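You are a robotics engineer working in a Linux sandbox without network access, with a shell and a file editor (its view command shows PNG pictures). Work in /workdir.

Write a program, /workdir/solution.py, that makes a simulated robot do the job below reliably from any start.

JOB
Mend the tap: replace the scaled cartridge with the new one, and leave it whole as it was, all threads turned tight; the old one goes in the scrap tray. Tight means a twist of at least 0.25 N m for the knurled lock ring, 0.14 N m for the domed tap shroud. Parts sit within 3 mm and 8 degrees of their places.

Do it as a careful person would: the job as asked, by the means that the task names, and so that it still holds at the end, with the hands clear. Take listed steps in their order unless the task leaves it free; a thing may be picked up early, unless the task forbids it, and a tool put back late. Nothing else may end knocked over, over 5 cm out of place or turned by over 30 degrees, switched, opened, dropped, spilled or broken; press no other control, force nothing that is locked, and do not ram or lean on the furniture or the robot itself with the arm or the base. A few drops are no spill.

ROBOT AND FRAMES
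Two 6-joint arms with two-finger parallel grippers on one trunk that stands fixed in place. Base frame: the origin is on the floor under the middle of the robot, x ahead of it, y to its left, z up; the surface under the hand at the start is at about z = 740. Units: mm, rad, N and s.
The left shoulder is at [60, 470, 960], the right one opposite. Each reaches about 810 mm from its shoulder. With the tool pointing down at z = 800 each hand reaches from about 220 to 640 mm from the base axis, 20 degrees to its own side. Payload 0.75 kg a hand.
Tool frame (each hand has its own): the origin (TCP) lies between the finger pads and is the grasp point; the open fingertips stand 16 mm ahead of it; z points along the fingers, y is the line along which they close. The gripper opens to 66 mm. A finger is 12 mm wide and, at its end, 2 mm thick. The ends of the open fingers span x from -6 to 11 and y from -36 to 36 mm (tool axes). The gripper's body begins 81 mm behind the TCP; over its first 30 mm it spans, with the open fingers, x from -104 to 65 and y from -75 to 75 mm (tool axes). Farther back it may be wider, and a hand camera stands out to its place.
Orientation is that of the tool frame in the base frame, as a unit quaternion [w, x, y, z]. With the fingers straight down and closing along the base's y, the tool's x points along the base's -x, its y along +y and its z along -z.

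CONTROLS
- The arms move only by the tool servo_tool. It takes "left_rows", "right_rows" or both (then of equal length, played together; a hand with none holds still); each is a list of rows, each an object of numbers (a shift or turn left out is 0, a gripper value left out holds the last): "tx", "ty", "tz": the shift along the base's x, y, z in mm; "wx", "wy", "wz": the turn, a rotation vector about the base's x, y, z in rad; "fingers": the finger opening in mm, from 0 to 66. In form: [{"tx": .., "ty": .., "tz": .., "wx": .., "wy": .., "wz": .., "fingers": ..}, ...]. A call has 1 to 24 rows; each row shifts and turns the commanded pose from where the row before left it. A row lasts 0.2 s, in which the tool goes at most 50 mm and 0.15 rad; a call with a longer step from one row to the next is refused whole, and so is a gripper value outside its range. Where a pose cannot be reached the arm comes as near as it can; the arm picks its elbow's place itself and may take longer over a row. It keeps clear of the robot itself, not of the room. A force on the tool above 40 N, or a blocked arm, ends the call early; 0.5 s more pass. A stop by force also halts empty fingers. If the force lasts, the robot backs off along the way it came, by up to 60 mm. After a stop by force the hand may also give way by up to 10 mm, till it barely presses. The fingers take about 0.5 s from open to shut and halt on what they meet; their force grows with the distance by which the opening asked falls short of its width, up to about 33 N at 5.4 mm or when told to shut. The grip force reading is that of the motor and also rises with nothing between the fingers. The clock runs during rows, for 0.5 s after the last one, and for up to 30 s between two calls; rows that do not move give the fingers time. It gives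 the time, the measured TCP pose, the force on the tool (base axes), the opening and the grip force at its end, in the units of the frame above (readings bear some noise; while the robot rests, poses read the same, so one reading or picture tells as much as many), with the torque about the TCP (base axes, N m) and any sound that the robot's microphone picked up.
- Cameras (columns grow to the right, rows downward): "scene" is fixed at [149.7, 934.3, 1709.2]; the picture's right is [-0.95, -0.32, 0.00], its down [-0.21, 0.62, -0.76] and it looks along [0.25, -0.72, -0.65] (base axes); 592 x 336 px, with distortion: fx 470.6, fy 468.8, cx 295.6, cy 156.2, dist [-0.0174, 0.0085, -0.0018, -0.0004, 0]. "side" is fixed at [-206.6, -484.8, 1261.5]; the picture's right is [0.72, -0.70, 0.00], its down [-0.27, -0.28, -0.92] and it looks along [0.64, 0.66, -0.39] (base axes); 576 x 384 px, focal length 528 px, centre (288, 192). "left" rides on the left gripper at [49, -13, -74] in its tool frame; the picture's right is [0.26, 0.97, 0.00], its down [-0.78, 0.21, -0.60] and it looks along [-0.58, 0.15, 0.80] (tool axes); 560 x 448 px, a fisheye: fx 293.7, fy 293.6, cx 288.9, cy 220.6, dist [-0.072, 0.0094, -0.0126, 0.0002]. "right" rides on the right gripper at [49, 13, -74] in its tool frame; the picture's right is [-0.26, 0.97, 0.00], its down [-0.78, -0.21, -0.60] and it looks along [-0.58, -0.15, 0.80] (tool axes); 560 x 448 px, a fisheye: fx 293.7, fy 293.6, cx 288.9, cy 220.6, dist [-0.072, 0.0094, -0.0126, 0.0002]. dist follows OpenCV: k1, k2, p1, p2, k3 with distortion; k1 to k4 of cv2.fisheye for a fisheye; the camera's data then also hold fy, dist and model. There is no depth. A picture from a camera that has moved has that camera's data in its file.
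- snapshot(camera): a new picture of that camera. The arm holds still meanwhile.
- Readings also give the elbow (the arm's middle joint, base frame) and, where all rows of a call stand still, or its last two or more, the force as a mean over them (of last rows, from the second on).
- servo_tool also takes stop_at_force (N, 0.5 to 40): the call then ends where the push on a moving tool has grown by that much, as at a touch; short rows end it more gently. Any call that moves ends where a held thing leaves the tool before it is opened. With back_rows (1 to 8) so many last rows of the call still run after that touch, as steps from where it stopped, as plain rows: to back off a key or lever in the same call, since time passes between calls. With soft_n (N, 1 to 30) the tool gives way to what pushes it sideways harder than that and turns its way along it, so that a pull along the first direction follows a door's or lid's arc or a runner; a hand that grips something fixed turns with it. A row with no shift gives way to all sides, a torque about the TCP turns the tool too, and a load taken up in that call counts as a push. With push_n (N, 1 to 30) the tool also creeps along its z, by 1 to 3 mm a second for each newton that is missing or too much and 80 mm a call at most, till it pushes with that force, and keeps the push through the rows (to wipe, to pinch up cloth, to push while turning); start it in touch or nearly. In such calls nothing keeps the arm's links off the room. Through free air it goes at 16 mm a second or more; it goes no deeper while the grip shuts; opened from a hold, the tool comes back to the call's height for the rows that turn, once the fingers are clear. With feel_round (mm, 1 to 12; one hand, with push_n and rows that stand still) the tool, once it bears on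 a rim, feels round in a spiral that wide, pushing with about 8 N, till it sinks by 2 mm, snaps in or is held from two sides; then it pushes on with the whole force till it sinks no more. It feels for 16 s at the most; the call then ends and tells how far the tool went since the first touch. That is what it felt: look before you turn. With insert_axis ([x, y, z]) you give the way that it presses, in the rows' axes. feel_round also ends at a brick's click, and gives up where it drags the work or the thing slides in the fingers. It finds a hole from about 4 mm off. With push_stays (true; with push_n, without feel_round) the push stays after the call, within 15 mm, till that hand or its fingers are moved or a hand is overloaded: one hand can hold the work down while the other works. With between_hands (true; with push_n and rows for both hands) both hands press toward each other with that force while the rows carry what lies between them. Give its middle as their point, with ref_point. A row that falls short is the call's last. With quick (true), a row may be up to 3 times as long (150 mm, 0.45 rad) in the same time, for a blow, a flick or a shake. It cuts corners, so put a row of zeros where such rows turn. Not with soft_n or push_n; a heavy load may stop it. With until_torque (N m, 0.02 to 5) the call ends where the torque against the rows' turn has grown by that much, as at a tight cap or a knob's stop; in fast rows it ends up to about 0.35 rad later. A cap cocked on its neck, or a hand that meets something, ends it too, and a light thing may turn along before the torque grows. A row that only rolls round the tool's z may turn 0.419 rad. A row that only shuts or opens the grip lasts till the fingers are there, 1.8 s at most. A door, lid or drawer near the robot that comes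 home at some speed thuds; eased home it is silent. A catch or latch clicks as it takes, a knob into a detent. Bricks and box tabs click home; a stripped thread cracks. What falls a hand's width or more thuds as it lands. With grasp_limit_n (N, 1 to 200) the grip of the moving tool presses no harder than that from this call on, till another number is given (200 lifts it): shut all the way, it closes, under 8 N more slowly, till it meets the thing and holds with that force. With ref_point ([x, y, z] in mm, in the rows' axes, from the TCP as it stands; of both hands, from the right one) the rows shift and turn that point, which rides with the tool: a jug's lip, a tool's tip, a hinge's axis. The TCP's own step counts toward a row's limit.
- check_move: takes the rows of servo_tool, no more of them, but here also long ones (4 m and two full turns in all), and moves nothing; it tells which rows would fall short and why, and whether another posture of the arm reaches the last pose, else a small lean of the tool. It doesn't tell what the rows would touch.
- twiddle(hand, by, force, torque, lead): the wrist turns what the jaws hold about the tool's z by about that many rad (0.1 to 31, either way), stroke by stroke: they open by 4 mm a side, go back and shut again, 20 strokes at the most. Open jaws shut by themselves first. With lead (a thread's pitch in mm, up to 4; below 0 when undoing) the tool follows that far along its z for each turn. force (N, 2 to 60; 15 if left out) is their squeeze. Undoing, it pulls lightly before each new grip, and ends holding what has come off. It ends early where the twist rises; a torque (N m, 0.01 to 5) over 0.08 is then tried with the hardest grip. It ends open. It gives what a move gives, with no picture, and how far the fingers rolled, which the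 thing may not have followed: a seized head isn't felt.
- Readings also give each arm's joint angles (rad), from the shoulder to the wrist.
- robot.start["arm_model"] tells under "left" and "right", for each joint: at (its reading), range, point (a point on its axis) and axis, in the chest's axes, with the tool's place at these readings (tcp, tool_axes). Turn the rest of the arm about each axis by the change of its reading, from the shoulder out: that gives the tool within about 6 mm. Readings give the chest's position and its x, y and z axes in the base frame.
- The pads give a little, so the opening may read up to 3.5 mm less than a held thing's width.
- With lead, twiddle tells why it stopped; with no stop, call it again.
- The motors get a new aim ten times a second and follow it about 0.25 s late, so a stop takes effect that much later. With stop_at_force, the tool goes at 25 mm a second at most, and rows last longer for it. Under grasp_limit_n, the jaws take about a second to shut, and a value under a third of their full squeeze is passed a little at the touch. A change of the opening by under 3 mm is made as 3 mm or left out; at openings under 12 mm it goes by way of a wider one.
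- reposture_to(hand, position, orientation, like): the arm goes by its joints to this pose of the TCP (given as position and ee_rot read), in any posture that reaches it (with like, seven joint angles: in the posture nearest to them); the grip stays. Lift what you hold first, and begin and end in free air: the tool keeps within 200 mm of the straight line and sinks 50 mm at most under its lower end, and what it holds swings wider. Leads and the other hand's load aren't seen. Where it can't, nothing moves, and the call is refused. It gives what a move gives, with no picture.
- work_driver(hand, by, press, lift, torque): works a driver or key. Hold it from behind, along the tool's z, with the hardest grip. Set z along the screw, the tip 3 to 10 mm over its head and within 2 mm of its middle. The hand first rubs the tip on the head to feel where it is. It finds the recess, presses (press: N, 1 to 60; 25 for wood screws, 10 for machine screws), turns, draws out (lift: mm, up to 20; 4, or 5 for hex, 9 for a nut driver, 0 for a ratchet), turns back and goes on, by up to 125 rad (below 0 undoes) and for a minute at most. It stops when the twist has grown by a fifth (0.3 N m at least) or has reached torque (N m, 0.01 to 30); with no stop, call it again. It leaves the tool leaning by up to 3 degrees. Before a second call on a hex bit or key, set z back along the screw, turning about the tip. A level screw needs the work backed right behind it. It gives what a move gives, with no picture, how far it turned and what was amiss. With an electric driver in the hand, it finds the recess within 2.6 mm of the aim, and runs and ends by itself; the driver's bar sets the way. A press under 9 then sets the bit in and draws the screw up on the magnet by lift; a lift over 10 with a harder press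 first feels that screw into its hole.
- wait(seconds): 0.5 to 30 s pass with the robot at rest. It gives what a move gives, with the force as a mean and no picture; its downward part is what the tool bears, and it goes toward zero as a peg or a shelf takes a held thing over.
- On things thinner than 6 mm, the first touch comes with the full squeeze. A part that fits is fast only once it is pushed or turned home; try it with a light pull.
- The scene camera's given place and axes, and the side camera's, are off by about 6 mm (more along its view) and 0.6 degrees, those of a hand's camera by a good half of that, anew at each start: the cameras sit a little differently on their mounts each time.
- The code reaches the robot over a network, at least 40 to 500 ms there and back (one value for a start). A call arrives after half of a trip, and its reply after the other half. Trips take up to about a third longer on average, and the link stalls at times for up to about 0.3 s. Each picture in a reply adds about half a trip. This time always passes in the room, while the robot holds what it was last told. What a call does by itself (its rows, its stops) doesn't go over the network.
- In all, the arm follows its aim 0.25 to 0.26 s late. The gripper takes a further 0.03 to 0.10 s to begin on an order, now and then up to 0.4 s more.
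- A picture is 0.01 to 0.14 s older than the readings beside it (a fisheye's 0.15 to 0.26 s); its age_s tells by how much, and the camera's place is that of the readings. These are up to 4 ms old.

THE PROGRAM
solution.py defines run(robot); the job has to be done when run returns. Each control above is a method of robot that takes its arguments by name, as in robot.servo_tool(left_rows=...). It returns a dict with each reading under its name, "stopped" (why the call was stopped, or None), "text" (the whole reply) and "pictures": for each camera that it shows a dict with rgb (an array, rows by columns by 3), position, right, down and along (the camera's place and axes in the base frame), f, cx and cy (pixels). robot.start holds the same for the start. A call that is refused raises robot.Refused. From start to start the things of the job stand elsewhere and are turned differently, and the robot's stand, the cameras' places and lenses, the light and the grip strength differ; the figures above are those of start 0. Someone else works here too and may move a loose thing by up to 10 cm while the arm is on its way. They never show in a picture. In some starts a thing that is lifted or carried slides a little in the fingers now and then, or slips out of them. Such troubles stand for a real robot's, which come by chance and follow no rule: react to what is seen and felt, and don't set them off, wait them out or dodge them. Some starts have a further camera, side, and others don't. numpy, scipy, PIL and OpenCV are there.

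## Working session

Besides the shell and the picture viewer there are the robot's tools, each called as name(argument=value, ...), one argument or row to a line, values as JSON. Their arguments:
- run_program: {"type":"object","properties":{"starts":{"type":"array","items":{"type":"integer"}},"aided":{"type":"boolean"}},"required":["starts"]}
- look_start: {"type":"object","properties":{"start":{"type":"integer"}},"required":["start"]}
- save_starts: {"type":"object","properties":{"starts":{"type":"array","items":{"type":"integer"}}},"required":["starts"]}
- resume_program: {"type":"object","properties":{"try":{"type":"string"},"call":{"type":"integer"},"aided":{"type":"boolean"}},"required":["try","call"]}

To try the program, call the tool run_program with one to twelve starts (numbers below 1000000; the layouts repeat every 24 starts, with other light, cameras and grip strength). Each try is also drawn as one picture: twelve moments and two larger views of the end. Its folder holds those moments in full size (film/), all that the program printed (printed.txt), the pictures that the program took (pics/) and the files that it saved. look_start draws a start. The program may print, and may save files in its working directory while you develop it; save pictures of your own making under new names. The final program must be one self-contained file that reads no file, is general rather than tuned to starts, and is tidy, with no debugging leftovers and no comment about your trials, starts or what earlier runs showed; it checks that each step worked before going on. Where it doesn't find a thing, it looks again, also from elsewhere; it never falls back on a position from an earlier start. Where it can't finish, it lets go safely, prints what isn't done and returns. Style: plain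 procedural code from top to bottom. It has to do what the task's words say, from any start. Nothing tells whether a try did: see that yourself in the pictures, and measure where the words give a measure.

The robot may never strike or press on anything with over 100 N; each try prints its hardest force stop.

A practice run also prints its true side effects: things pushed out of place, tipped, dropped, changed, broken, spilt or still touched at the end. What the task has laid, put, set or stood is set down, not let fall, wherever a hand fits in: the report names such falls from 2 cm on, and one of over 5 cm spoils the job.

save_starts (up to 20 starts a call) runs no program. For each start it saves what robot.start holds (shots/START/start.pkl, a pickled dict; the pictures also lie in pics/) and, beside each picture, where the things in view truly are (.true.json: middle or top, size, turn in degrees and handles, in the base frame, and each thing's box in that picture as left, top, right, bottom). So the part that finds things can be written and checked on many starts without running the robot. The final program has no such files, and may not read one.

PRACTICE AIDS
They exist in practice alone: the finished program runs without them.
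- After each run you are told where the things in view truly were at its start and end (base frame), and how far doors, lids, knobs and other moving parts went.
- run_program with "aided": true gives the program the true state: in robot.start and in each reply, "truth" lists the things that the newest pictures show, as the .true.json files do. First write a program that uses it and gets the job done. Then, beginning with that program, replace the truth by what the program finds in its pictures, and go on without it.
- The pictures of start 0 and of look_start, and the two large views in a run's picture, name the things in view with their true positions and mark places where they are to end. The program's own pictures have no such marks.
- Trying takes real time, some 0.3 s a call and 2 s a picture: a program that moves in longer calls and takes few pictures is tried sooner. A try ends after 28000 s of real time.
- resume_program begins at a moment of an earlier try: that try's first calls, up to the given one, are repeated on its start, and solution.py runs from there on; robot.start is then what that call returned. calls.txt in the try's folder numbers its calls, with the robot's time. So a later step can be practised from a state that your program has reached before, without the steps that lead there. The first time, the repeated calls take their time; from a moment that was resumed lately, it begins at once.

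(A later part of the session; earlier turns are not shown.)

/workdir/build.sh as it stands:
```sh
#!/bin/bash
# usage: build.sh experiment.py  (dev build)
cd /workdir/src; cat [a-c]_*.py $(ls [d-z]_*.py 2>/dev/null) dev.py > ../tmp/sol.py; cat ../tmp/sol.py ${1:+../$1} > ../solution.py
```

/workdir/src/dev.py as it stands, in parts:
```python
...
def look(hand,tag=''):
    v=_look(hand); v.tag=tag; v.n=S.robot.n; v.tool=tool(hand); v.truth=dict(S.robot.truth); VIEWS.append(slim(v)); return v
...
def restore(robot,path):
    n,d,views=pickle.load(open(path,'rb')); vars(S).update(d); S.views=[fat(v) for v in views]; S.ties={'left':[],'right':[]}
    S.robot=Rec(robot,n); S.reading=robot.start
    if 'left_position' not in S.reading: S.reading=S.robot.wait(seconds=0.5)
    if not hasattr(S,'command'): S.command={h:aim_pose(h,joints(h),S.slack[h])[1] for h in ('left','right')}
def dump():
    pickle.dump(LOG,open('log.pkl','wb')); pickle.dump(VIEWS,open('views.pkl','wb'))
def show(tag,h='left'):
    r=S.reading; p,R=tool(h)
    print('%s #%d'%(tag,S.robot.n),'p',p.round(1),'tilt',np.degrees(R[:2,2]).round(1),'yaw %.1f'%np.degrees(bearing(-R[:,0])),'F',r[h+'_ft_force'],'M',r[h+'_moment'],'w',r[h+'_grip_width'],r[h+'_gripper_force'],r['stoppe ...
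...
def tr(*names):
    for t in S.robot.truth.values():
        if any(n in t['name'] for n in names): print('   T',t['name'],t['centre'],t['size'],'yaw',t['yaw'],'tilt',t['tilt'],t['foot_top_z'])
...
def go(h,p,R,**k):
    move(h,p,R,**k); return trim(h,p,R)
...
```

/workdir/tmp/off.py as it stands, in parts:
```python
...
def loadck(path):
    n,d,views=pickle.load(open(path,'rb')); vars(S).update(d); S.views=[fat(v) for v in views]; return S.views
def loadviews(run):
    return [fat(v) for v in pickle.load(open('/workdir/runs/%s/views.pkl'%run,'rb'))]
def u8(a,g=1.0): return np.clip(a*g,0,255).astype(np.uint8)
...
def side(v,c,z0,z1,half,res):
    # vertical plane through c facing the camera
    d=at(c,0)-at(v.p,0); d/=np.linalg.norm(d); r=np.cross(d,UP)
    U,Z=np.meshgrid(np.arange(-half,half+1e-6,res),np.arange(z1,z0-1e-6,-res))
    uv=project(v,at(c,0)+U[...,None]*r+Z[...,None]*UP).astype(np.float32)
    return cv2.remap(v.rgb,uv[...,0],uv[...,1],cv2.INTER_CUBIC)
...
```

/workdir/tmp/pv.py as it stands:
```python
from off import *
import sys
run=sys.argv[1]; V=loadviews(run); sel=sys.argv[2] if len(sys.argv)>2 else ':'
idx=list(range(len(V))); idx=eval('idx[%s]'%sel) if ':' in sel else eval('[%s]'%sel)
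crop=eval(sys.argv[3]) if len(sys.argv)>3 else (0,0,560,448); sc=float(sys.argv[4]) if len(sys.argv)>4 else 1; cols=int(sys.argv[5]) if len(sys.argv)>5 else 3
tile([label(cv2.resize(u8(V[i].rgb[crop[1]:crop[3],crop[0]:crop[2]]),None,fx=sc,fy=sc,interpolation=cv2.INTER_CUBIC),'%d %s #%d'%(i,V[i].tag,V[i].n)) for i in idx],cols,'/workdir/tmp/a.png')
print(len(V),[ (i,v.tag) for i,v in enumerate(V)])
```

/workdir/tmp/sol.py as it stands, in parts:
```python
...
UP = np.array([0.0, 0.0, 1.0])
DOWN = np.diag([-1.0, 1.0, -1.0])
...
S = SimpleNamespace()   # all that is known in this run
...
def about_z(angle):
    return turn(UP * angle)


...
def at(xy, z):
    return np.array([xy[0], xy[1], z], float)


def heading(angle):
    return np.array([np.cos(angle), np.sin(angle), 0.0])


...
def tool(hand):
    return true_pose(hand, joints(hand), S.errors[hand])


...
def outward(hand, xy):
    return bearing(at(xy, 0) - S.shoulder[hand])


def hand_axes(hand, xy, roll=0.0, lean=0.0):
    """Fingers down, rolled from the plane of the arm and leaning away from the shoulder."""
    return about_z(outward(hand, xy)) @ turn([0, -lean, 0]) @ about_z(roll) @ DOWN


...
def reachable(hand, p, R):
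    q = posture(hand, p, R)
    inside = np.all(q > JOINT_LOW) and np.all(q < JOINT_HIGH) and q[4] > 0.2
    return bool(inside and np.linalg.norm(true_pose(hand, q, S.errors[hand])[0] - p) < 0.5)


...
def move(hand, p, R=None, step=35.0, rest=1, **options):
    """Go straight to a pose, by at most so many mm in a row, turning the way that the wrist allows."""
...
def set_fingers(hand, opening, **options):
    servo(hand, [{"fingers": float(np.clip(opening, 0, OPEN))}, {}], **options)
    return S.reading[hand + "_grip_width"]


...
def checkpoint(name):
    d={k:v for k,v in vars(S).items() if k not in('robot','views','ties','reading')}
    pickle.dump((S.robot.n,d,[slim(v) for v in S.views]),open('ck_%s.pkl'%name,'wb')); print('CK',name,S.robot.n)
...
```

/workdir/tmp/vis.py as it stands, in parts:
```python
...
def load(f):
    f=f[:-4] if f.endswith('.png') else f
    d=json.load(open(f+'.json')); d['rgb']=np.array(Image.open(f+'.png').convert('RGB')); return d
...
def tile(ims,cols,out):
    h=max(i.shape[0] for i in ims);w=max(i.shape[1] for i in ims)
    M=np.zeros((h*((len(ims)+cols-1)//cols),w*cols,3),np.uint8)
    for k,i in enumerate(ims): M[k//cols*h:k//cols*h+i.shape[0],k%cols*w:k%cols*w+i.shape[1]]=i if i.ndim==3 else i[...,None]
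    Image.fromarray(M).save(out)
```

View /workdir/tmp/a.png

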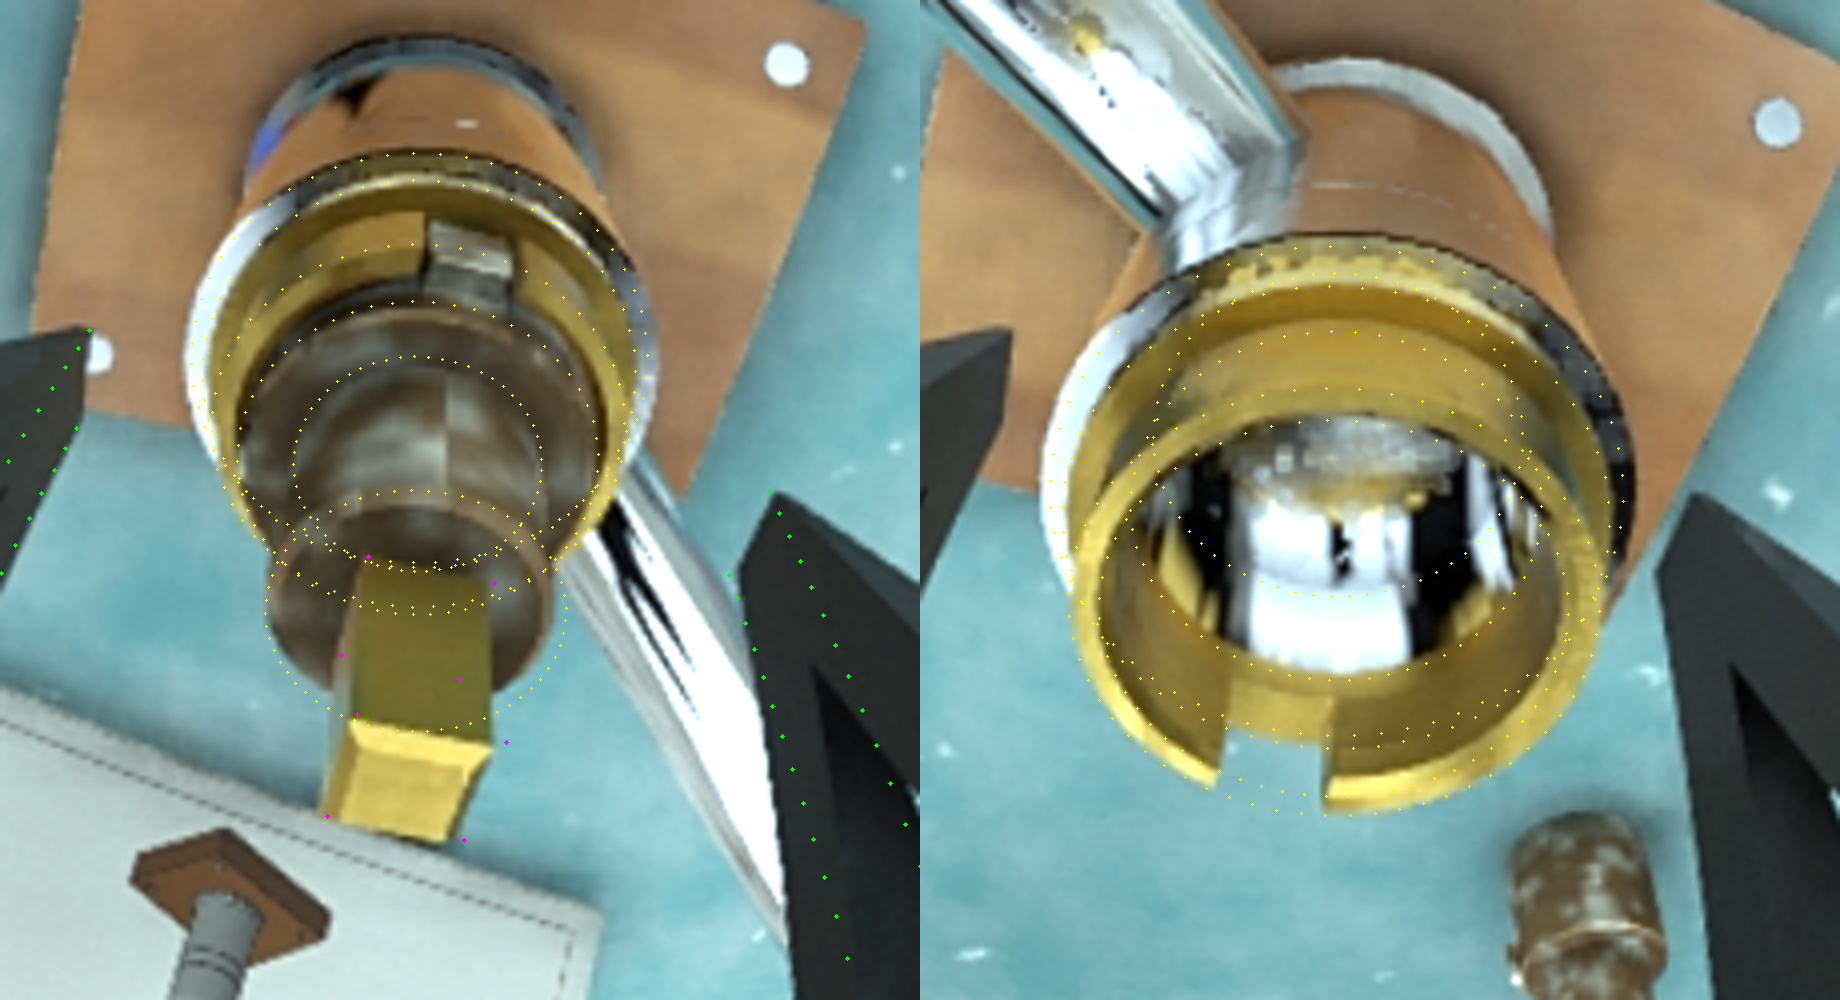

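```bash
cd /workdir && cat >> src/dev.py <<'EOF'
def T(name):
    t=[t for t in S.robot.truth.values() if name in t['name']][0]; c=np.array(t['centre'],float); yaw=np.radians(t['yaw'])
    if 'cart' in t['name']: c=c-1.5*heading(yaw-np.pi/2)
    if 'lever' in t['name']: c=c-36*heading(yaw-np.pi/2)
    c=at(S.axis,0)+about_z(S.yaw)@(c-[*getattr(S,'true_axis',(470,135)),0])
    return c[:2],yaw-np.pi/2+S.yaw
EOF
cat > tmp/e9.py <<'EOF'
def run(robot):
    restore(robot,'/workdir/runs/014_start2/ck_empty.pkl'); h='left'; A=S.axis
    P=np.array([334,30.]); move(h,at(P,950),hand_axes(h,P,0.5)); move(h,at(P,880),hand_axes(h,P,0.5),rest=2); look(h,'see')
    for name,z,dx in (('neck0',795,0),('neck3',795,3),('stem3',816,3),('stem0',816,0),('body',775,3)):
        P,lug=T('scaled'); R=about_z(lug)@np.diag([1,-1,-1.]); p=at(P,z)-dx*R[:,0]
        move(h,p+UP*60,R); go(h,p,R,step=10); look(h,name); set_fingers(h,0); show(name); 
        move(h,p+UP*30,R,rest=2); look(h,name); tr('scaled')
        move(h,p+[0,80,60],R,step=45); move(h,p+UP*30,R,step=45,rest=8); look(h,name); tr('scaled'); show(name)
        go(h,p+UP*8,R); move(h,p-UP*2,R,step=3); set_fingers(h,66); move(h,p+UP*70,R,rest=2); look(h,'put'); tr('scaled')
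    P,lug=T('scaled')
    for lean,back,z in ((0.7,45,790),(0.9,45,780)):
        out=heading(outward(h,P)); R=hand_axes(h,P,0,lean); move(h,at(P,880)-back*out,R); move(h,at(P,z)-back*out,R,rest=3); look(h,'side')
    move(h,at(P,900)-back*out,R)
    dump()
EOF
./build.sh tmp/e9.py
```

```text
(no output)
```

resume_program(
  try="014_start2",
  call=502,
  aided=true,
)

```text
start 2: the program ran to its end; ended at 779 s after 121 calls; force stops 0; side effects: none; picture: runs/015_start2/film.png
truly, at the start (base frame, mm): new cartridge middle [477.0, -20.0, 779.0], turned 154.0 degrees; domed tap shroud middle [470.0, 135.0, 864.0], turned -90.0 degrees; tap lever middle [434.0, 135.0, 902.0], turned -90.0 degrees; scrap tray top [475.0, -140.0, 744.0], turned -90.0 degrees; scrap tray middle [475.0, -140.0, 751.0], turned -90.0 degrees; tap leaflet middle [710.0, 14.0, 873.0], turned -104.0 degrees
truly, at the end (base frame, mm): new cartridge middle [477.0, -20.0, 779.0], turned 154.0 degrees; thrust washer middle [438.0, 284.0, 743.0], turned -90.0 degrees; hot limit ring middle [438.0, 354.0, 744.0], turned -90.0 degrees; knurled lock ring middle [350.0, 313.0, 754.0], turned 94.0 degrees; domed tap shroud middle [354.0, 403.0, 764.0], turned -162.0 degrees; tap lever middle [406.0, 445.0, 752.0], turned -92.0 degrees; scaled cartridge middle [335.0, 38.0, 779.0], turned -122.0 degrees; scrap tray top [475.0, -140.0, 744.0], turned -90.0 degrees; scrap tray middle [475.0, -140.0, 751.0], turned -90.0 degrees; tap leaflet middle [710.0, 14.0, 873.0], turned -104.0 degrees
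 [-0.09, -0.12, -0.04] w 22.7 32.8  
   T scaled cartridge [336.0, 30.0, 813.0] [35.0, 38.0, 78.0] yaw -121.0 tilt 1 [773.0, 852.0]
   T scaled cartridge [332.0, 30.0, 808.0] [35.0, 38.0, 78.0] yaw -122.0 tilt 1 [769.0, 848.0]
neck0 #515 p [332.3  27.  823.5] tilt [-0. -0.] yaw -32.2 F [-6.5, 10.2, 0.5] M [-0.03, -0.13, 0.01] w 22.7 32.6  
   T scaled cartridge [334.0, 31.0, 779.0] [35.0, 38.0, 78.0] yaw -121.0 tilt 0 [740.0, 818.0]
neck3 #534 p [338.3  25.3 795.9] tilt [-0.2  0.2] yaw -31.8 F [0.2, 0.5, 0.2] M [0.08, 0.13, 0.02] w 22.7 33.1  
   T scaled cartridge [333.0, 30.0, 811.0] [35.0, 38.0, 78.0] yaw -122.0 tilt 1 [772.0, 851.0]
   T scaled cartridge [330.0, 27.0, 807.0] [35.0, 38.0, 78.0] yaw -122.0 tilt 0 [768.0, 847.0]
neck3 #539 p [333.9  21.7 824.3] tilt [-0.2  0. ] yaw -32.4 F [-6.2, 11.4, 0.0] M [-0.06, -0.07, -0.13] w 22.7 33.5  
   T scaled cartridge [333.0, 33.0, 779.0] [35.0, 38.0, 78.0] yaw -122.0 tilt 0 [740.0, 818.0]
stem3 #555 p [336.2  27.5 815.2] tilt [-0.3 -0.3] yaw -33.1 F [0.1, -1.0, 1.2] M [-0.07, -0.08, 0.11] w 9.0 33.4  
   T scaled cartridge [334.0, 29.0, 811.0] [35.0, 38.0, 78.0] yaw -122.0 tilt 1 [772.0, 850.0]
   T scaled cartridge [329.0, 29.0, 813.0] [35.0, 38.0, 78.0] yaw -122.0 tilt 0 [774.0, 852.0]
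stem3 #560 p [332.6  24.  849.2] tilt [-0.3  0. ] yaw -33.2 F [-6.8, 10.8, -0.3] M [-0.05, -0.14, -0.16] w 9.0 32.4  
   T scaled cartridge [335.0, 34.0, 779.0] [35.0, 38.0, 78.0] yaw -122.0 tilt 0 [740.0, 818.0]
stem0 #576 p [336.2  30.4 816. ] tilt [-0.3 -0.4] yaw -32.6 F [-1.5, 1.9, -0.4] M [-0.1, -0.03, 0.1] w 9.0 32.6  
   T scaled cartridge [334.0, 34.0, 809.0] [35.0, 38.0, 78.0] yaw -122.0 tilt 0 [770.0, 848.0]
   T scaled cartridge [331.0, 32.0, 810.0] [35.0, 38.0, 78.0] yaw -122.0 tilt 0 [771.0, 849.0]
stem0 #581 p [332.5  28.9 847.3] tilt [ 0.  -0.2] yaw -33.1 F [-5.0, 11.0, 0.1] M [-0.09, -0.03, -0.13] w 9.0 32.9  
   T scaled cartridge [336.0, 34.0, 779.0] [35.0, 38.0, 78.0] yaw -122.0 tilt 0 [740.0, 818.0]
body #602 p [339.3  28.7 775.1] tilt [-0.6 -0.4] yaw -32.8 F [-2.2, 3.1, 0.1] M [0.07, 0.11, 0.03] w 33.6 33.0  
   T scaled cartridge [336.0, 33.0, 811.0] [35.0, 38.0, 78.0] yaw -122.0 tilt 1 [772.0, 851.0]
   T scaled cartridge [333.0, 29.0, 808.0] [35.0, 38.0, 78.0] yaw -123.0 tilt 1 [768.0, 847.0]
body #607 p [336.5  24.6 803.3] tilt [0.  0.4] yaw -33.6 F [-6.5, 10.9, 1.6] M [-0.06, -0.03, -0.15] w 33.6 32.8  
   T scaled cartridge [335.0, 38.0, 779.0] [35.0, 38.0, 78.0] yaw -122.0 tilt 0 [740.0, 818.0]
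```

```bash
cd /workdir/tmp; python3 pv.py 015_start2 3,7,11,19,-2,-1 "(130,50,430,350)" 2 3
```

```text
23 [(0, 'see'), (1, 'neck0'), (2, 'neck0'), (3, 'neck0'), (4, 'put'), (5, 'neck3'), (6, 'neck3'), (7, 'neck3'), (8, 'put'), (9, 'stem3'), (10, 'stem3'), (11, 'stem3'), (12, 'put'), (13, 'stem0'), (14, 'stem0'), (15, 'stem0'), (16, 'put'), (17, 'body'), (18, 'body'), (19, 'body'), (20, 'put'), (21, 'side'), (22, 'side')]
```

View /workdir/tmp/a.png

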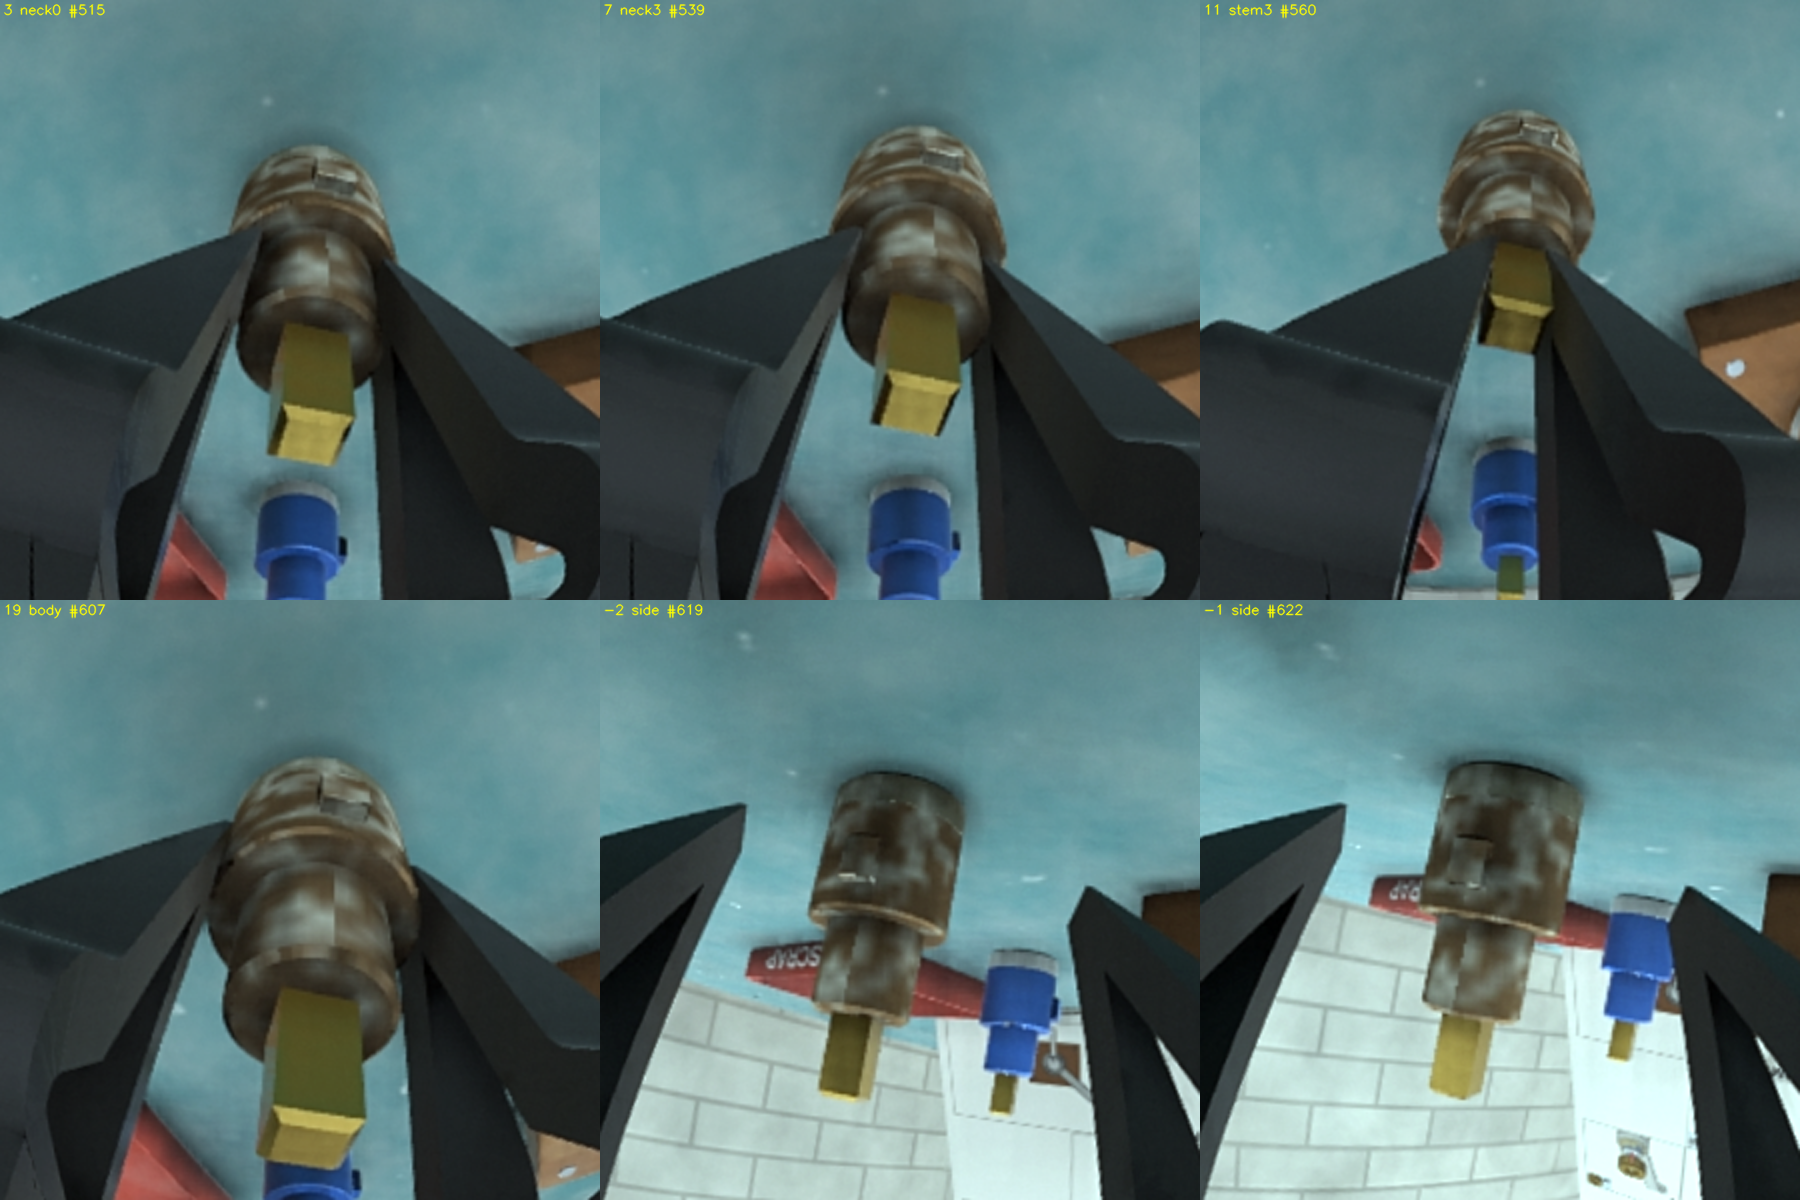

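```bash
cd /workdir/tmp; ./../build.sh tmp/e9.py; cat > t4.py <<'EOF'
from off import *
loadck('/workdir/runs/014_start2/ck_empty.pkl'); A=S.axis
V=loadviews('015_start2'); S.robot=SimpleNamespace(truth=V[-1].truth)
P,lug=T('scaled'); ims=[]
for v in V[-2:]:
    im=u8(side(v,P,735,825,30,0.1),1.5).copy()
    for z in range(740,825,10): cv2.line(im,(0,int((825-z)*10)),(20,int((825-z)*10)),(255,255,0)); cv2.putText(im,str(z),(22,int((825-z)*10)),0,0.4,(255,255,0))
    for u in range(0,601,50): cv2.line(im,(u,0),(u,15),(255,255,0))
    ims.append(im); print(v.p,P,v.drift)
P,lug=T('new'); ims.append(u8(side(V[-1],P,735,825,30,0.1),1.2))
tile(ims,3,'a.png')
S.errors={h:np.zeros(18) for h in('left','right')}
def least(h,xy,z):
    for lean in np.arange(0,1.4,0.05):
        R=hand_axes(h,xy,0,lean)
        if all(reachable(h,at(xy,zz)+12*heading(outward(h,xy)),R) for zz in (z,z+90)): return round(lean,2)
for s in range(24):
    th={}
    for f in glob.glob('/workdir/shots/%d/pics/*.true.json'%s):
        for t in json.load(open(f))['things']:
            if 'centre' in t: th[t['name']]=t
    c=th['new cartridge']; y=th['scrap tray']; l=th['tap leaflet']; a=th['domed tap shroud']['centre']
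    print(s,'tap',a[:2],'cart',c['centre'][:2],c['yaw'],'L',least('left',c['centre'],796),'R',least('right',c['centre'],796),'| tray',y['centre'][:2],y['yaw'],'L',least('left',y['centre'],800),'R',least('right',y['centre'],800),'| leaf',l['centre'][:2],l['size'],l['yaw'],[ (k,t['centre']) for k,t in th.items() if k not in('new cartridge','scrap tray','tap leaflet','domed tap shroud','tap lever')])
EOF
python3 t4.py
```

```text
[251.84 145.08 812.84] [336.1   34.45] [ 0.28 -0.36 -0.09 -0.01  0.4  -0.68]
[251.38 145.56 785.97] [336.1   34.45] [ 0.26 -0.66 -0.    0.26  0.83 -1.85]Traceback (most recent call last):
  File "/workdir/tmp/t4.py", line 22, in <module>
    c=th['new cartridge']; y=th['scrap tray']; l=th['tap leaflet']; a=th['domed tap shroud']['centre']
                                                 ~~^^^^^^^^^^^^^^^
KeyError: 'tap leaflet'
```

View /workdir/tmp/a.png

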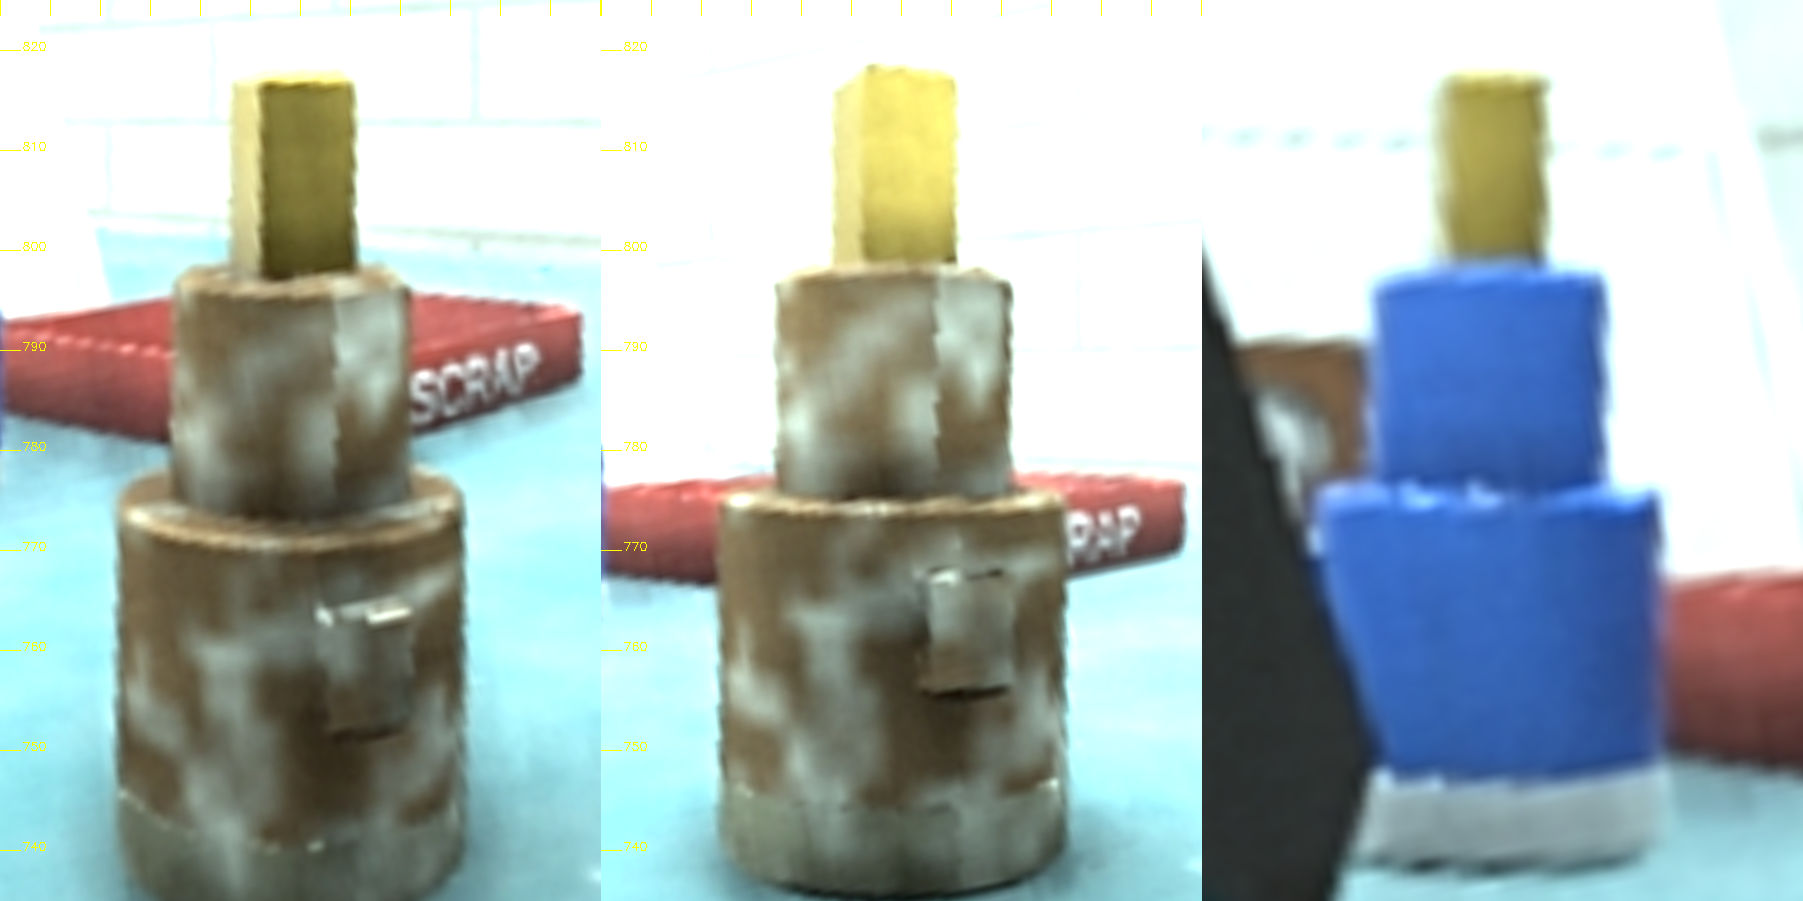

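```bash
cd /workdir/tmp
sed -i "s/l=th\['tap leaflet'\]/l=th.get('tap leaflet',dict(centre=[0,0],size=0,yaw=0))/" t4.py; python3 t4.py | cut -c1-200
```

```text
[251.84 145.08 812.84] [336.1   34.45] [ 0.28 -0.36 -0.09 -0.01  0.4  -0.68]
[251.38 145.56 785.97] [336.1   34.45] [ 0.26 -0.66 -0.    0.26  0.83 -1.85]
0 tap [470.0, 135.0] cart [296.0, 102.0] 90.0 L 0.0 R 0.25 | tray [475.0, -140.0] -90.0 L None R 0.0 | leaf [0, 0] 0 0 []
1 tap [470.0, 135.0] cart [473.0, 24.0] -79.0 L 0.2 R 0.35 | tray [467.0, -95.0] -177.0 L 0.65 R 0.0 | leaf [0, 0] 0 0 []
2 tap [470.0, 135.0] cart [477.0, -20.0] 154.0 L 0.35 R 0.2 | tray [475.0, -140.0] -90.0 L None R 0.0 | leaf [710.0, 14.0] [420.0, 193.0, 265.0] -104.0 []
3 tap [470.0, 135.0] cart [438.0, 13.0] -158.0 L 0.1 R 0.2 | tray [475.0, -140.0] -90.0 L None R 0.0 | leaf [0, 0] 0 0 []
4 tap [470.0, 135.0] cart [490.0, 20.0] -128.0 L 0.25 R 0.4 | tray [475.0, -140.0] -90.0 L None R 0.0 | leaf [0, 0] 0 0 []
5 tap [470.0, 135.0] cart [398.0, 183.0] 13.0 L 0.0 R None | tray [475.0, -140.0] -90.0 L None R 0.0 | leaf [0, 0] 0 0 []
6 tap [470.0, 135.0] cart [362.0, 103.0] 105.0 L 0.0 R 0.35 | tray [475.0, -140.0] -90.0 L None R 0.0 | leaf [0, 0] 0 0 []
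7 tap [470.0, 135.0] cart [374.0, -59.0] 123.0 L 0.2 R 0.0 | tray [504.0, -6.0] 11.0 L 0.4 R 0.35 | leaf [0, 0] 0 0 []
8 tap [470.0, 135.0] cart [367.0, 128.0] -164.0 L 0.0 R 0.5 | tray [426.0, -50.0] -122.0 L 0.3 R 0.0 | leaf [0, 0] 0 0 []
9 tap [470.0, 135.0] cart [396.0, -23.0] 143.0 L 0.1 R 0.0 | tray [475.0, -140.0] -90.0 L None R 0.0 | leaf [0, 0] 0 0 []
10 tap [470.0, 135.0] cart [472.0, -16.0] 69.0 L 0.3 R 0.2 | tray [475.0, -140.0] -90.0 L None R 0.0 | leaf [753.0, 118.0] [420.0, 193.0, 265.0] -79.0 []
11 tap [470.0, 135.0] cart [325.0, 108.0] -164.0 L 0.0 R 0.3 | tray [475.0, -140.0] -90.0 L None R 0.0 | leaf [0, 0] 0 0 []
12 tap [470.0, 135.0] cart [328.0, 108.0] -165.0 L 0.0 R 0.3 | tray [475.0, -140.0] -90.0 L None R 0.0 | leaf [0, 0] 0 0 []
13 tap [470.0, 135.0] cart [528.0, 14.0] 98.0 L 0.4 R 0.5 | tray [475.0, -140.0] -90.0 L None R 0.0 | leaf [0, 0] 0 0 []
14 tap [520.0, 135.0] cart [448.0, 38.0] -10.0 L 0.05 R 0.35 | tray [525.0, -140.0] -90.0 L None R 0.0 | leaf [0, 0] 0 0 []
15 tap [470.0, 135.0] cart [512.0, 13.0] 159.0 L 0.35 R 0.45 | tray [475.0, -140.0] -90.0 L None R 0.0 | leaf [0, 0] 0 0 []
16 tap [470.0, 135.0] cart [412.0, 273.0] -67.0 L 0.0 R None | tray [475.0, -140.0] -90.0 L None R 0.0 | leaf [0, 0] 0 0 []
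17 tap [520.0, 135.0] cart [421.0, 263.0] -107.0 L 0.0 R None | tray [525.0, -140.0] -90.0 L None R 0.0 | leaf [0, 0] 0 0 []
18 tap [470.0, 135.0] cart [309.0, 93.0] 177.0 L 0.0 R 0.2 | tray [508.0, -77.0] 150.0 L 0.7 R 0.1 | leaf [0, 0] 0 0 []
19 tap [470.0, 135.0] cart [593.0, -58.0] 33.0 L None R 0.5 | tray [475.0, -140.0] -90.0 L None R 0.0 | leaf [0, 0] 0 0 []
20 tap [470.0, 135.0] cart [317.0, 177.0] 2.0 L 0.0 R 0.65 | tray [475.0, -140.0] -90.0 L None R 0.0 | leaf [675.0, 57.0] [420.0, 193.0, 265.0] -90.0 []
21 tap [470.0, 135.0] cart [449.0, 12.0] 132.0 L 0.15 R 0.25 | tray [475.0, -140.0] -90.0 L None R 0.0 | leaf [723.0, -81.0] [420.0, 193.0, 265.0] -105.0 []
22 tap [520.0, 135.0] cart [366.0, 121.0] 140.0 L 0.0 R 0.45 | tray [529.0, -31.0] -70.0 L 0.6 R 0.35 | leaf [0, 0] 0 0 []
23 tap [470.0, 85.0] cart [453.0, 169.0] 123.0 L 0.0 R None | tray [526.0, -96.0] -7.0 L 0.95 R 0.15 | leaf [0, 0] 0 0 []
```

```bash
cd /workdir && cat > tmp/e10.py <<'EOF'
def run(robot):
    restore(robot,'/workdir/runs/014_start2/ck_empty.pkl'); h='left'; A=S.axis
    look(h,'x'); P,lug=T('new'); lean=0.4
    R=hand_axes(h,P,0,lean); p=at(P,788)-R@[3,0,8]
    move(h,at(p,950),R); go(h,p+UP*50,R); look(h,'far'); go(h,p,R,step=10); look(h,'far'); set_fingers(h,0); show('grip'); 
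    move(h,p+UP*130,R,rest=2); look(h,'up'); tr('new')
    Q=np.array([350,190.]); R=hand_axes(h,Q,0,lean); q=at(Q,788)-R@[3,0,8]
    move(h,at((350,60),p[2]+130),R); move(h,q+UP*130,R); go(h,q+UP*8,R); move(h,q-UP*1,R,step=3); show('down'); set_fingers(h,66); move(h,q+UP*70,R,rest=2); look(h,'put'); tr('new')
    P,lug=T('new'); print(P,lug)
    checkpoint('staged')
    R=about_z(lug)@np.diag([1,-1,-1.]); p=at(P,815.5)-2*R[:,0]
    move(h,p+UP*40,R); go(h,p,R,step=10); look(h,'stem'); set_fingers(h,0); show('grip'); held=(at(P,740)-tool(h)[0])@tool(h)[1]; print(held)
    move(h,at(p,960),R)
    R=about_z(S.yaw)@DOWN; aim=lambda z:at(A,z)-R@held
    move(h,aim(880),R); go(h,aim(859),R,step=8); show('over'); look(h,'over'); tr('new')
    checkpoint('cartover')
    for z in (853,847,840,833,826,820,814):
        move(h,aim(z),R,step=3,rest=2); show('in %d'%z); print(tool(h)[0]+tool(h)[1]@held); look(h,'in'); tr('new')
    set_fingers(h,66); move(h,at(A,930),R,rest=2); look(h,'done'); tr('new')
    checkpoint('cartin')
    dump()
EOF
./build.sh tmp/e10.py
```

```text
(no output)
```

resume_program(
  try="014_start2",
  call=502,
  aided=true,
)

```text
start 2: the program ran to its end; ended at 706 s after 54 calls; force stops 0; side effects: none; picture: runs/016_start2/film.png
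truly, at the start (base frame, mm): new cartridge middle [477.0, -20.0, 779.0], turned 154.0 degrees; domed tap shroud middle [470.0, 135.0, 864.0], turned -90.0 degrees; tap lever middle [434.0, 135.0, 902.0], turned -90.0 degrees; scrap tray top [475.0, -140.0, 744.0], turned -90.0 degrees; scrap tray middle [475.0, -140.0, 751.0], turned -90.0 degrees; tap leaflet middle [710.0, 14.0, 873.0], turned -104.0 degrees
truly, at the end (base frame, mm): new cartridge middle [394.0, 160.0, 766.0], turned 179.0 degrees; thrust washer middle [438.0, 284.0, 743.0], turned -90.0 degrees; hot limit ring middle [438.0, 354.0, 744.0], turned -90.0 degrees; knurled lock ring middle [350.0, 313.0, 754.0], turned 94.0 degrees; domed tap shroud middle [354.0, 403.0, 764.0], turned -162.0 degrees; tap lever middle [406.0, 445.0, 752.0], turned -92.0 degrees; scaled cartridge middle [334.0, 32.0, 779.0], turned -121.0 degrees; scrap tray top [475.0, -140.0, 744.0], turned -90.0 degrees; tap leaflet middle [710.0, 14.0, 873.0], turned -104.0 degrees; scrap tray middle [475.0, -140.0, 751.0], turned -90.0 degrees
 [ 14.1 -17.3] yaw -50.0 F [3.5, -4.1, 1.1] M [-0.07, -0.06, -0.08] w 22.7 33.3  
   T new cartridge [478.0, -22.0, 915.0] [35.0, 38.0, 78.0] yaw 155.0 tilt 0 [876.0, 954.0]
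down #525 p [348.8 190.2 795.8] tilt [ 15.8 -15.6] yaw -44.1 F [-1.4, -0.2, 6.1] M [0.2, 0.19, 0.09] w 22.7 32.8  
   T new cartridge [348.0, 195.0, 779.0] [35.0, 38.0, 78.0] yaw 160.0 tilt 0 [740.0, 818.0]
[349.2  190.69] 1.2096516252896936
CK staged 528
grip #532 p [347.4 189.4 814.5] tilt [0.1 0.3] yaw -110.8 F [1.7, 0.1, 3.9] M [0.07, 0.13, -0.07] w 9.0 32.4  
[ 1.44  1.23 74.54]
over #538 p [472.5 129.4 934.1] tilt [-0.3 -0.1] yaw -0.8 F [-8.7, 5.1, -2.5] M [-0.11, -0.05, 0.0] w 0.0 24.7  
   T new cartridge [394.0, 160.0, 766.0] [35.0, 38.0, 78.0] yaw 179.0 tilt 76 [736.0, 796.0]
CK cartover 539
in 853 #540 p [473.  127.7 930.3] tilt [ 0.3 -0.4] yaw -0.7 F [13.2, -11.0, 1.5] M [0.06, 0.09, -0.11] w 0.0 24.4  
[471.91 128.42 855.72]
   T new cartridge [394.0, 160.0, 766.0] [35.0, 38.0, 78.0] yaw 179.0 tilt 76 [736.0, 796.0]
in 847 #542 p [473.2 130.4 920.5] tilt [ 0.3 -0.1] yaw -0.6 F [0.3, -0.3, 3.9] M [0.05, 0.13, -0.06] w 0.0 24.7  
[472.14 131.5  845.97]
   T new cartridge [394.0, 160.0, 766.0] [35.0, 38.0, 78.0] yaw 179.0 tilt 76 [736.0, 796.0]
in 840 #544 p [470.7 130.3 911.6] tilt [-0.4  0.4] yaw -0.8 F [1.9, -0.2, 3.5] M [0.05, 0.08, 0.02] w 0.0 24.5  
[468.73 132.06 837.06]
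   T new cartridge [394.0, 160.0, 766.0] [35.0, 38.0, 78.0] yaw 179.0 tilt 76 [736.0, 796.0]
in 833 #546 p [471.6 130.7 902.8] tilt [-0.5  0.4] yaw -0.5 F [2.0, -2.0, 2.9] M [0.09, 0.09, -0.07] w 0.0 24.8  
[469.48 132.5  828.25]
   T new cartridge [394.0, 160.0, 766.0] [35.0, 38.0, 78.0] yaw 179.0 tilt 76 [736.0, 796.0]
in 826 #548 p [472.2 130.1 900.6] tilt [-0.3  0.2] yaw -0.6 F [11.0, -8.8, 0.6] M [0.12, 0.04, 0.06] w 0.0 24.3  
[470.38 131.59 826.06]
   T new cartridge [394.0, 160.0, 766.0] [35.0, 38.0, 78.0] yaw 179.0 tilt 76 [736.0, 796.0]
in 820 #550 p [471.7 129.2 892.1] tilt [-0.2  0.3] yaw -0.8 F [2.3, -0.7, 4.0] M [0.06, 0.09, 0.02] w 0.0 24.1  
[470.12 130.79 817.54]
   T new cartridge [394.0, 160.0, 766.0] [35.0, 38.0, 78.0] yaw 179.0 tilt 76 [736.0, 796.0]
in 814 #552 p [471.8 129.8 888.6] tilt [-0.1  0.2] yaw -0.8 F [0.0, -1.7, 2.2] M [0.07, 0.06, -0.05] w 0.0 24.8  
[470.13 131.22 814.04]
   T new cartridge [394.0, 160.0, 766.0] [35.0, 38.0, 78.0] yaw 179.0 tilt 76 [736.0, 796.0]
   T new cartridge [394.0, 160.0, 766.0] [35.0, 38.0, 78.0] yaw 179.0 tilt 76 [736.0, 796.0]
CK cartin 556
```

```bash
cd /workdir/tmp; cat > pl.py <<'EOF'
import pickle,sys,numpy as np
L=pickle.load(open('/workdir/runs/%s/log.pkl'%sys.argv[1],'rb')); a,b=int(sys.argv[2]),int(sys.argv[3]); h=sys.argv[4] if len(sys.argv)>4 else 'left'
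for n,name,k,r in L:
    if a<=n<=b:
        rows=k.get(h+'_rows',[]); tot=np.sum([[w.get(x,0) for x in('tx','ty','tz','wx','wy','wz')] for w in rows],0).round(2) if rows else ''
        ex=' | '.join(l for l in r['text'].split('\n') if not l.startswith(('time','left_','right_','chest','left joints','right joints','truth')))[:260]
        print(n,name,len(rows),tot,{x:y for x,y in k.items() if 'rows' not in x},r.get('time'),r.get(h+'_position'),'F',r.get(h+'_ft_force'),'M',r.get(h+'_moment'),r.get(h+'_grip_width'),r.get(h+'_gripper_force'),ex)
EOF
python3 pl.py 016_start2 528 540; python3 pv.py 016_start2 0,2,3,4,5,6
```

```text
528 snapshot 0  {'camera': 'left'} None None F None M None None None taken
529 servo_tool 14 [ -1.86   1.91 -22.78   0.51   0.09  -1.13] {} 675.3 [353.6, 193.6, 856.1] F [-6.6, 6.5, 0.6] M [-0.08, 0.0, 0.13] 65.8 0.1 
530 servo_tool 7 [-9.780e+00  5.880e+00 -4.553e+01  2.000e-02  1.000e-02  0.000e+00] {} 677.3 [347.8, 195.2, 814.9] F [2.6, -1.3, 3.4] M [0.04, 0.12, -0.08] 65.8 0.1 
531 snapshot 0  {'camera': 'left'} None None F None M None None None taken
532 servo_tool 2 [0 0 0 0 0 0] {} 678.9 [347.2, 195.8, 814.0] F [1.7, 0.1, 3.9] M [0.07, 0.13, -0.07] 9.0 32.4 
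533 servo_tool 7 [ 7.6900e+00 -2.0500e+00  1.6171e+02 -3.0000e-02 -3.0000e-02  1.0000e-02] {} 680.9 [350.7, 193.0, 930.1] F [-0.4, 0.6, -0.7] M [-0.09, -0.05, 0.01] 0.0 24.7 stopped in row 5 (left hand): the held thing left the tool; the commanded pose is now the measured one
534 servo_tool 17 [ 1.2443e+02 -5.6490e+01  2.5340e+01 -5.0000e-02 -3.0000e-02  1.9400e+00] {} 684.9 [472.6, 134.3, 952.8] F [-13.2, 9.8, -4.3] M [-0.02, -0.13, -0.13] 0.0 24.7 
535 servo_tool 5 [-2.770e+00  1.940e+00 -2.522e+01  1.000e-02  1.000e-02  0.000e+00] {} 686.5 [471.7, 136.1, 930.3] F [-5.6, 4.8, 0.4] M [-0.11, 0.01, -0.12] 0.0 24.4 
536 servo_tool 2 [ 2.57 -3.63  9.84 -0.02 -0.01 -0.01] {} 687.4 [474.1, 133.9, 934.2] F [0.4, 0.4, 0.4] M [0.12, 0.01, 0.07] 0.0 25.1 
537 servo_tool 2 [-3.49  2.41 -3.26  0.01  0.01 -0.  ] {} 688.4 [471.8, 135.5, 933.4] F [-4.1, 3.0, -1.6] M [0.01, -0.13, 0.12] 0.0 24.9 
538 servo_tool 2 [ 1.01 -0.84  1.88 -0.   -0.01  0.  ] {} 689.4 [472.6, 135.1, 933.6] F [-8.7, 5.1, -2.5] M [-0.11, -0.05, 0.0] 0.0 24.7 
539 snapshot 0  {'camera': 'left'} None None F None M None None None taken
540 servo_tool 6 [-1.69 -2.64  3.19 -0.01 -0.02  0.  ] {} 691.3 [473.1, 133.5, 929.7] F [13.2, -11.0, 1.5] M [0.06, 0.09, -0.11] 0.0 24.4 
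15 [(0, 'x'), (1, 'far'), (2, 'far'), (3, 'up'), (4, 'put'), (5, 'stem'), (6, 'over'), (7, 'in'), (8, 'in'), (9, 'in'), (10, 'in'), (11, 'in'), (12, 'in'), (13, 'in'), (14, 'done')]
```

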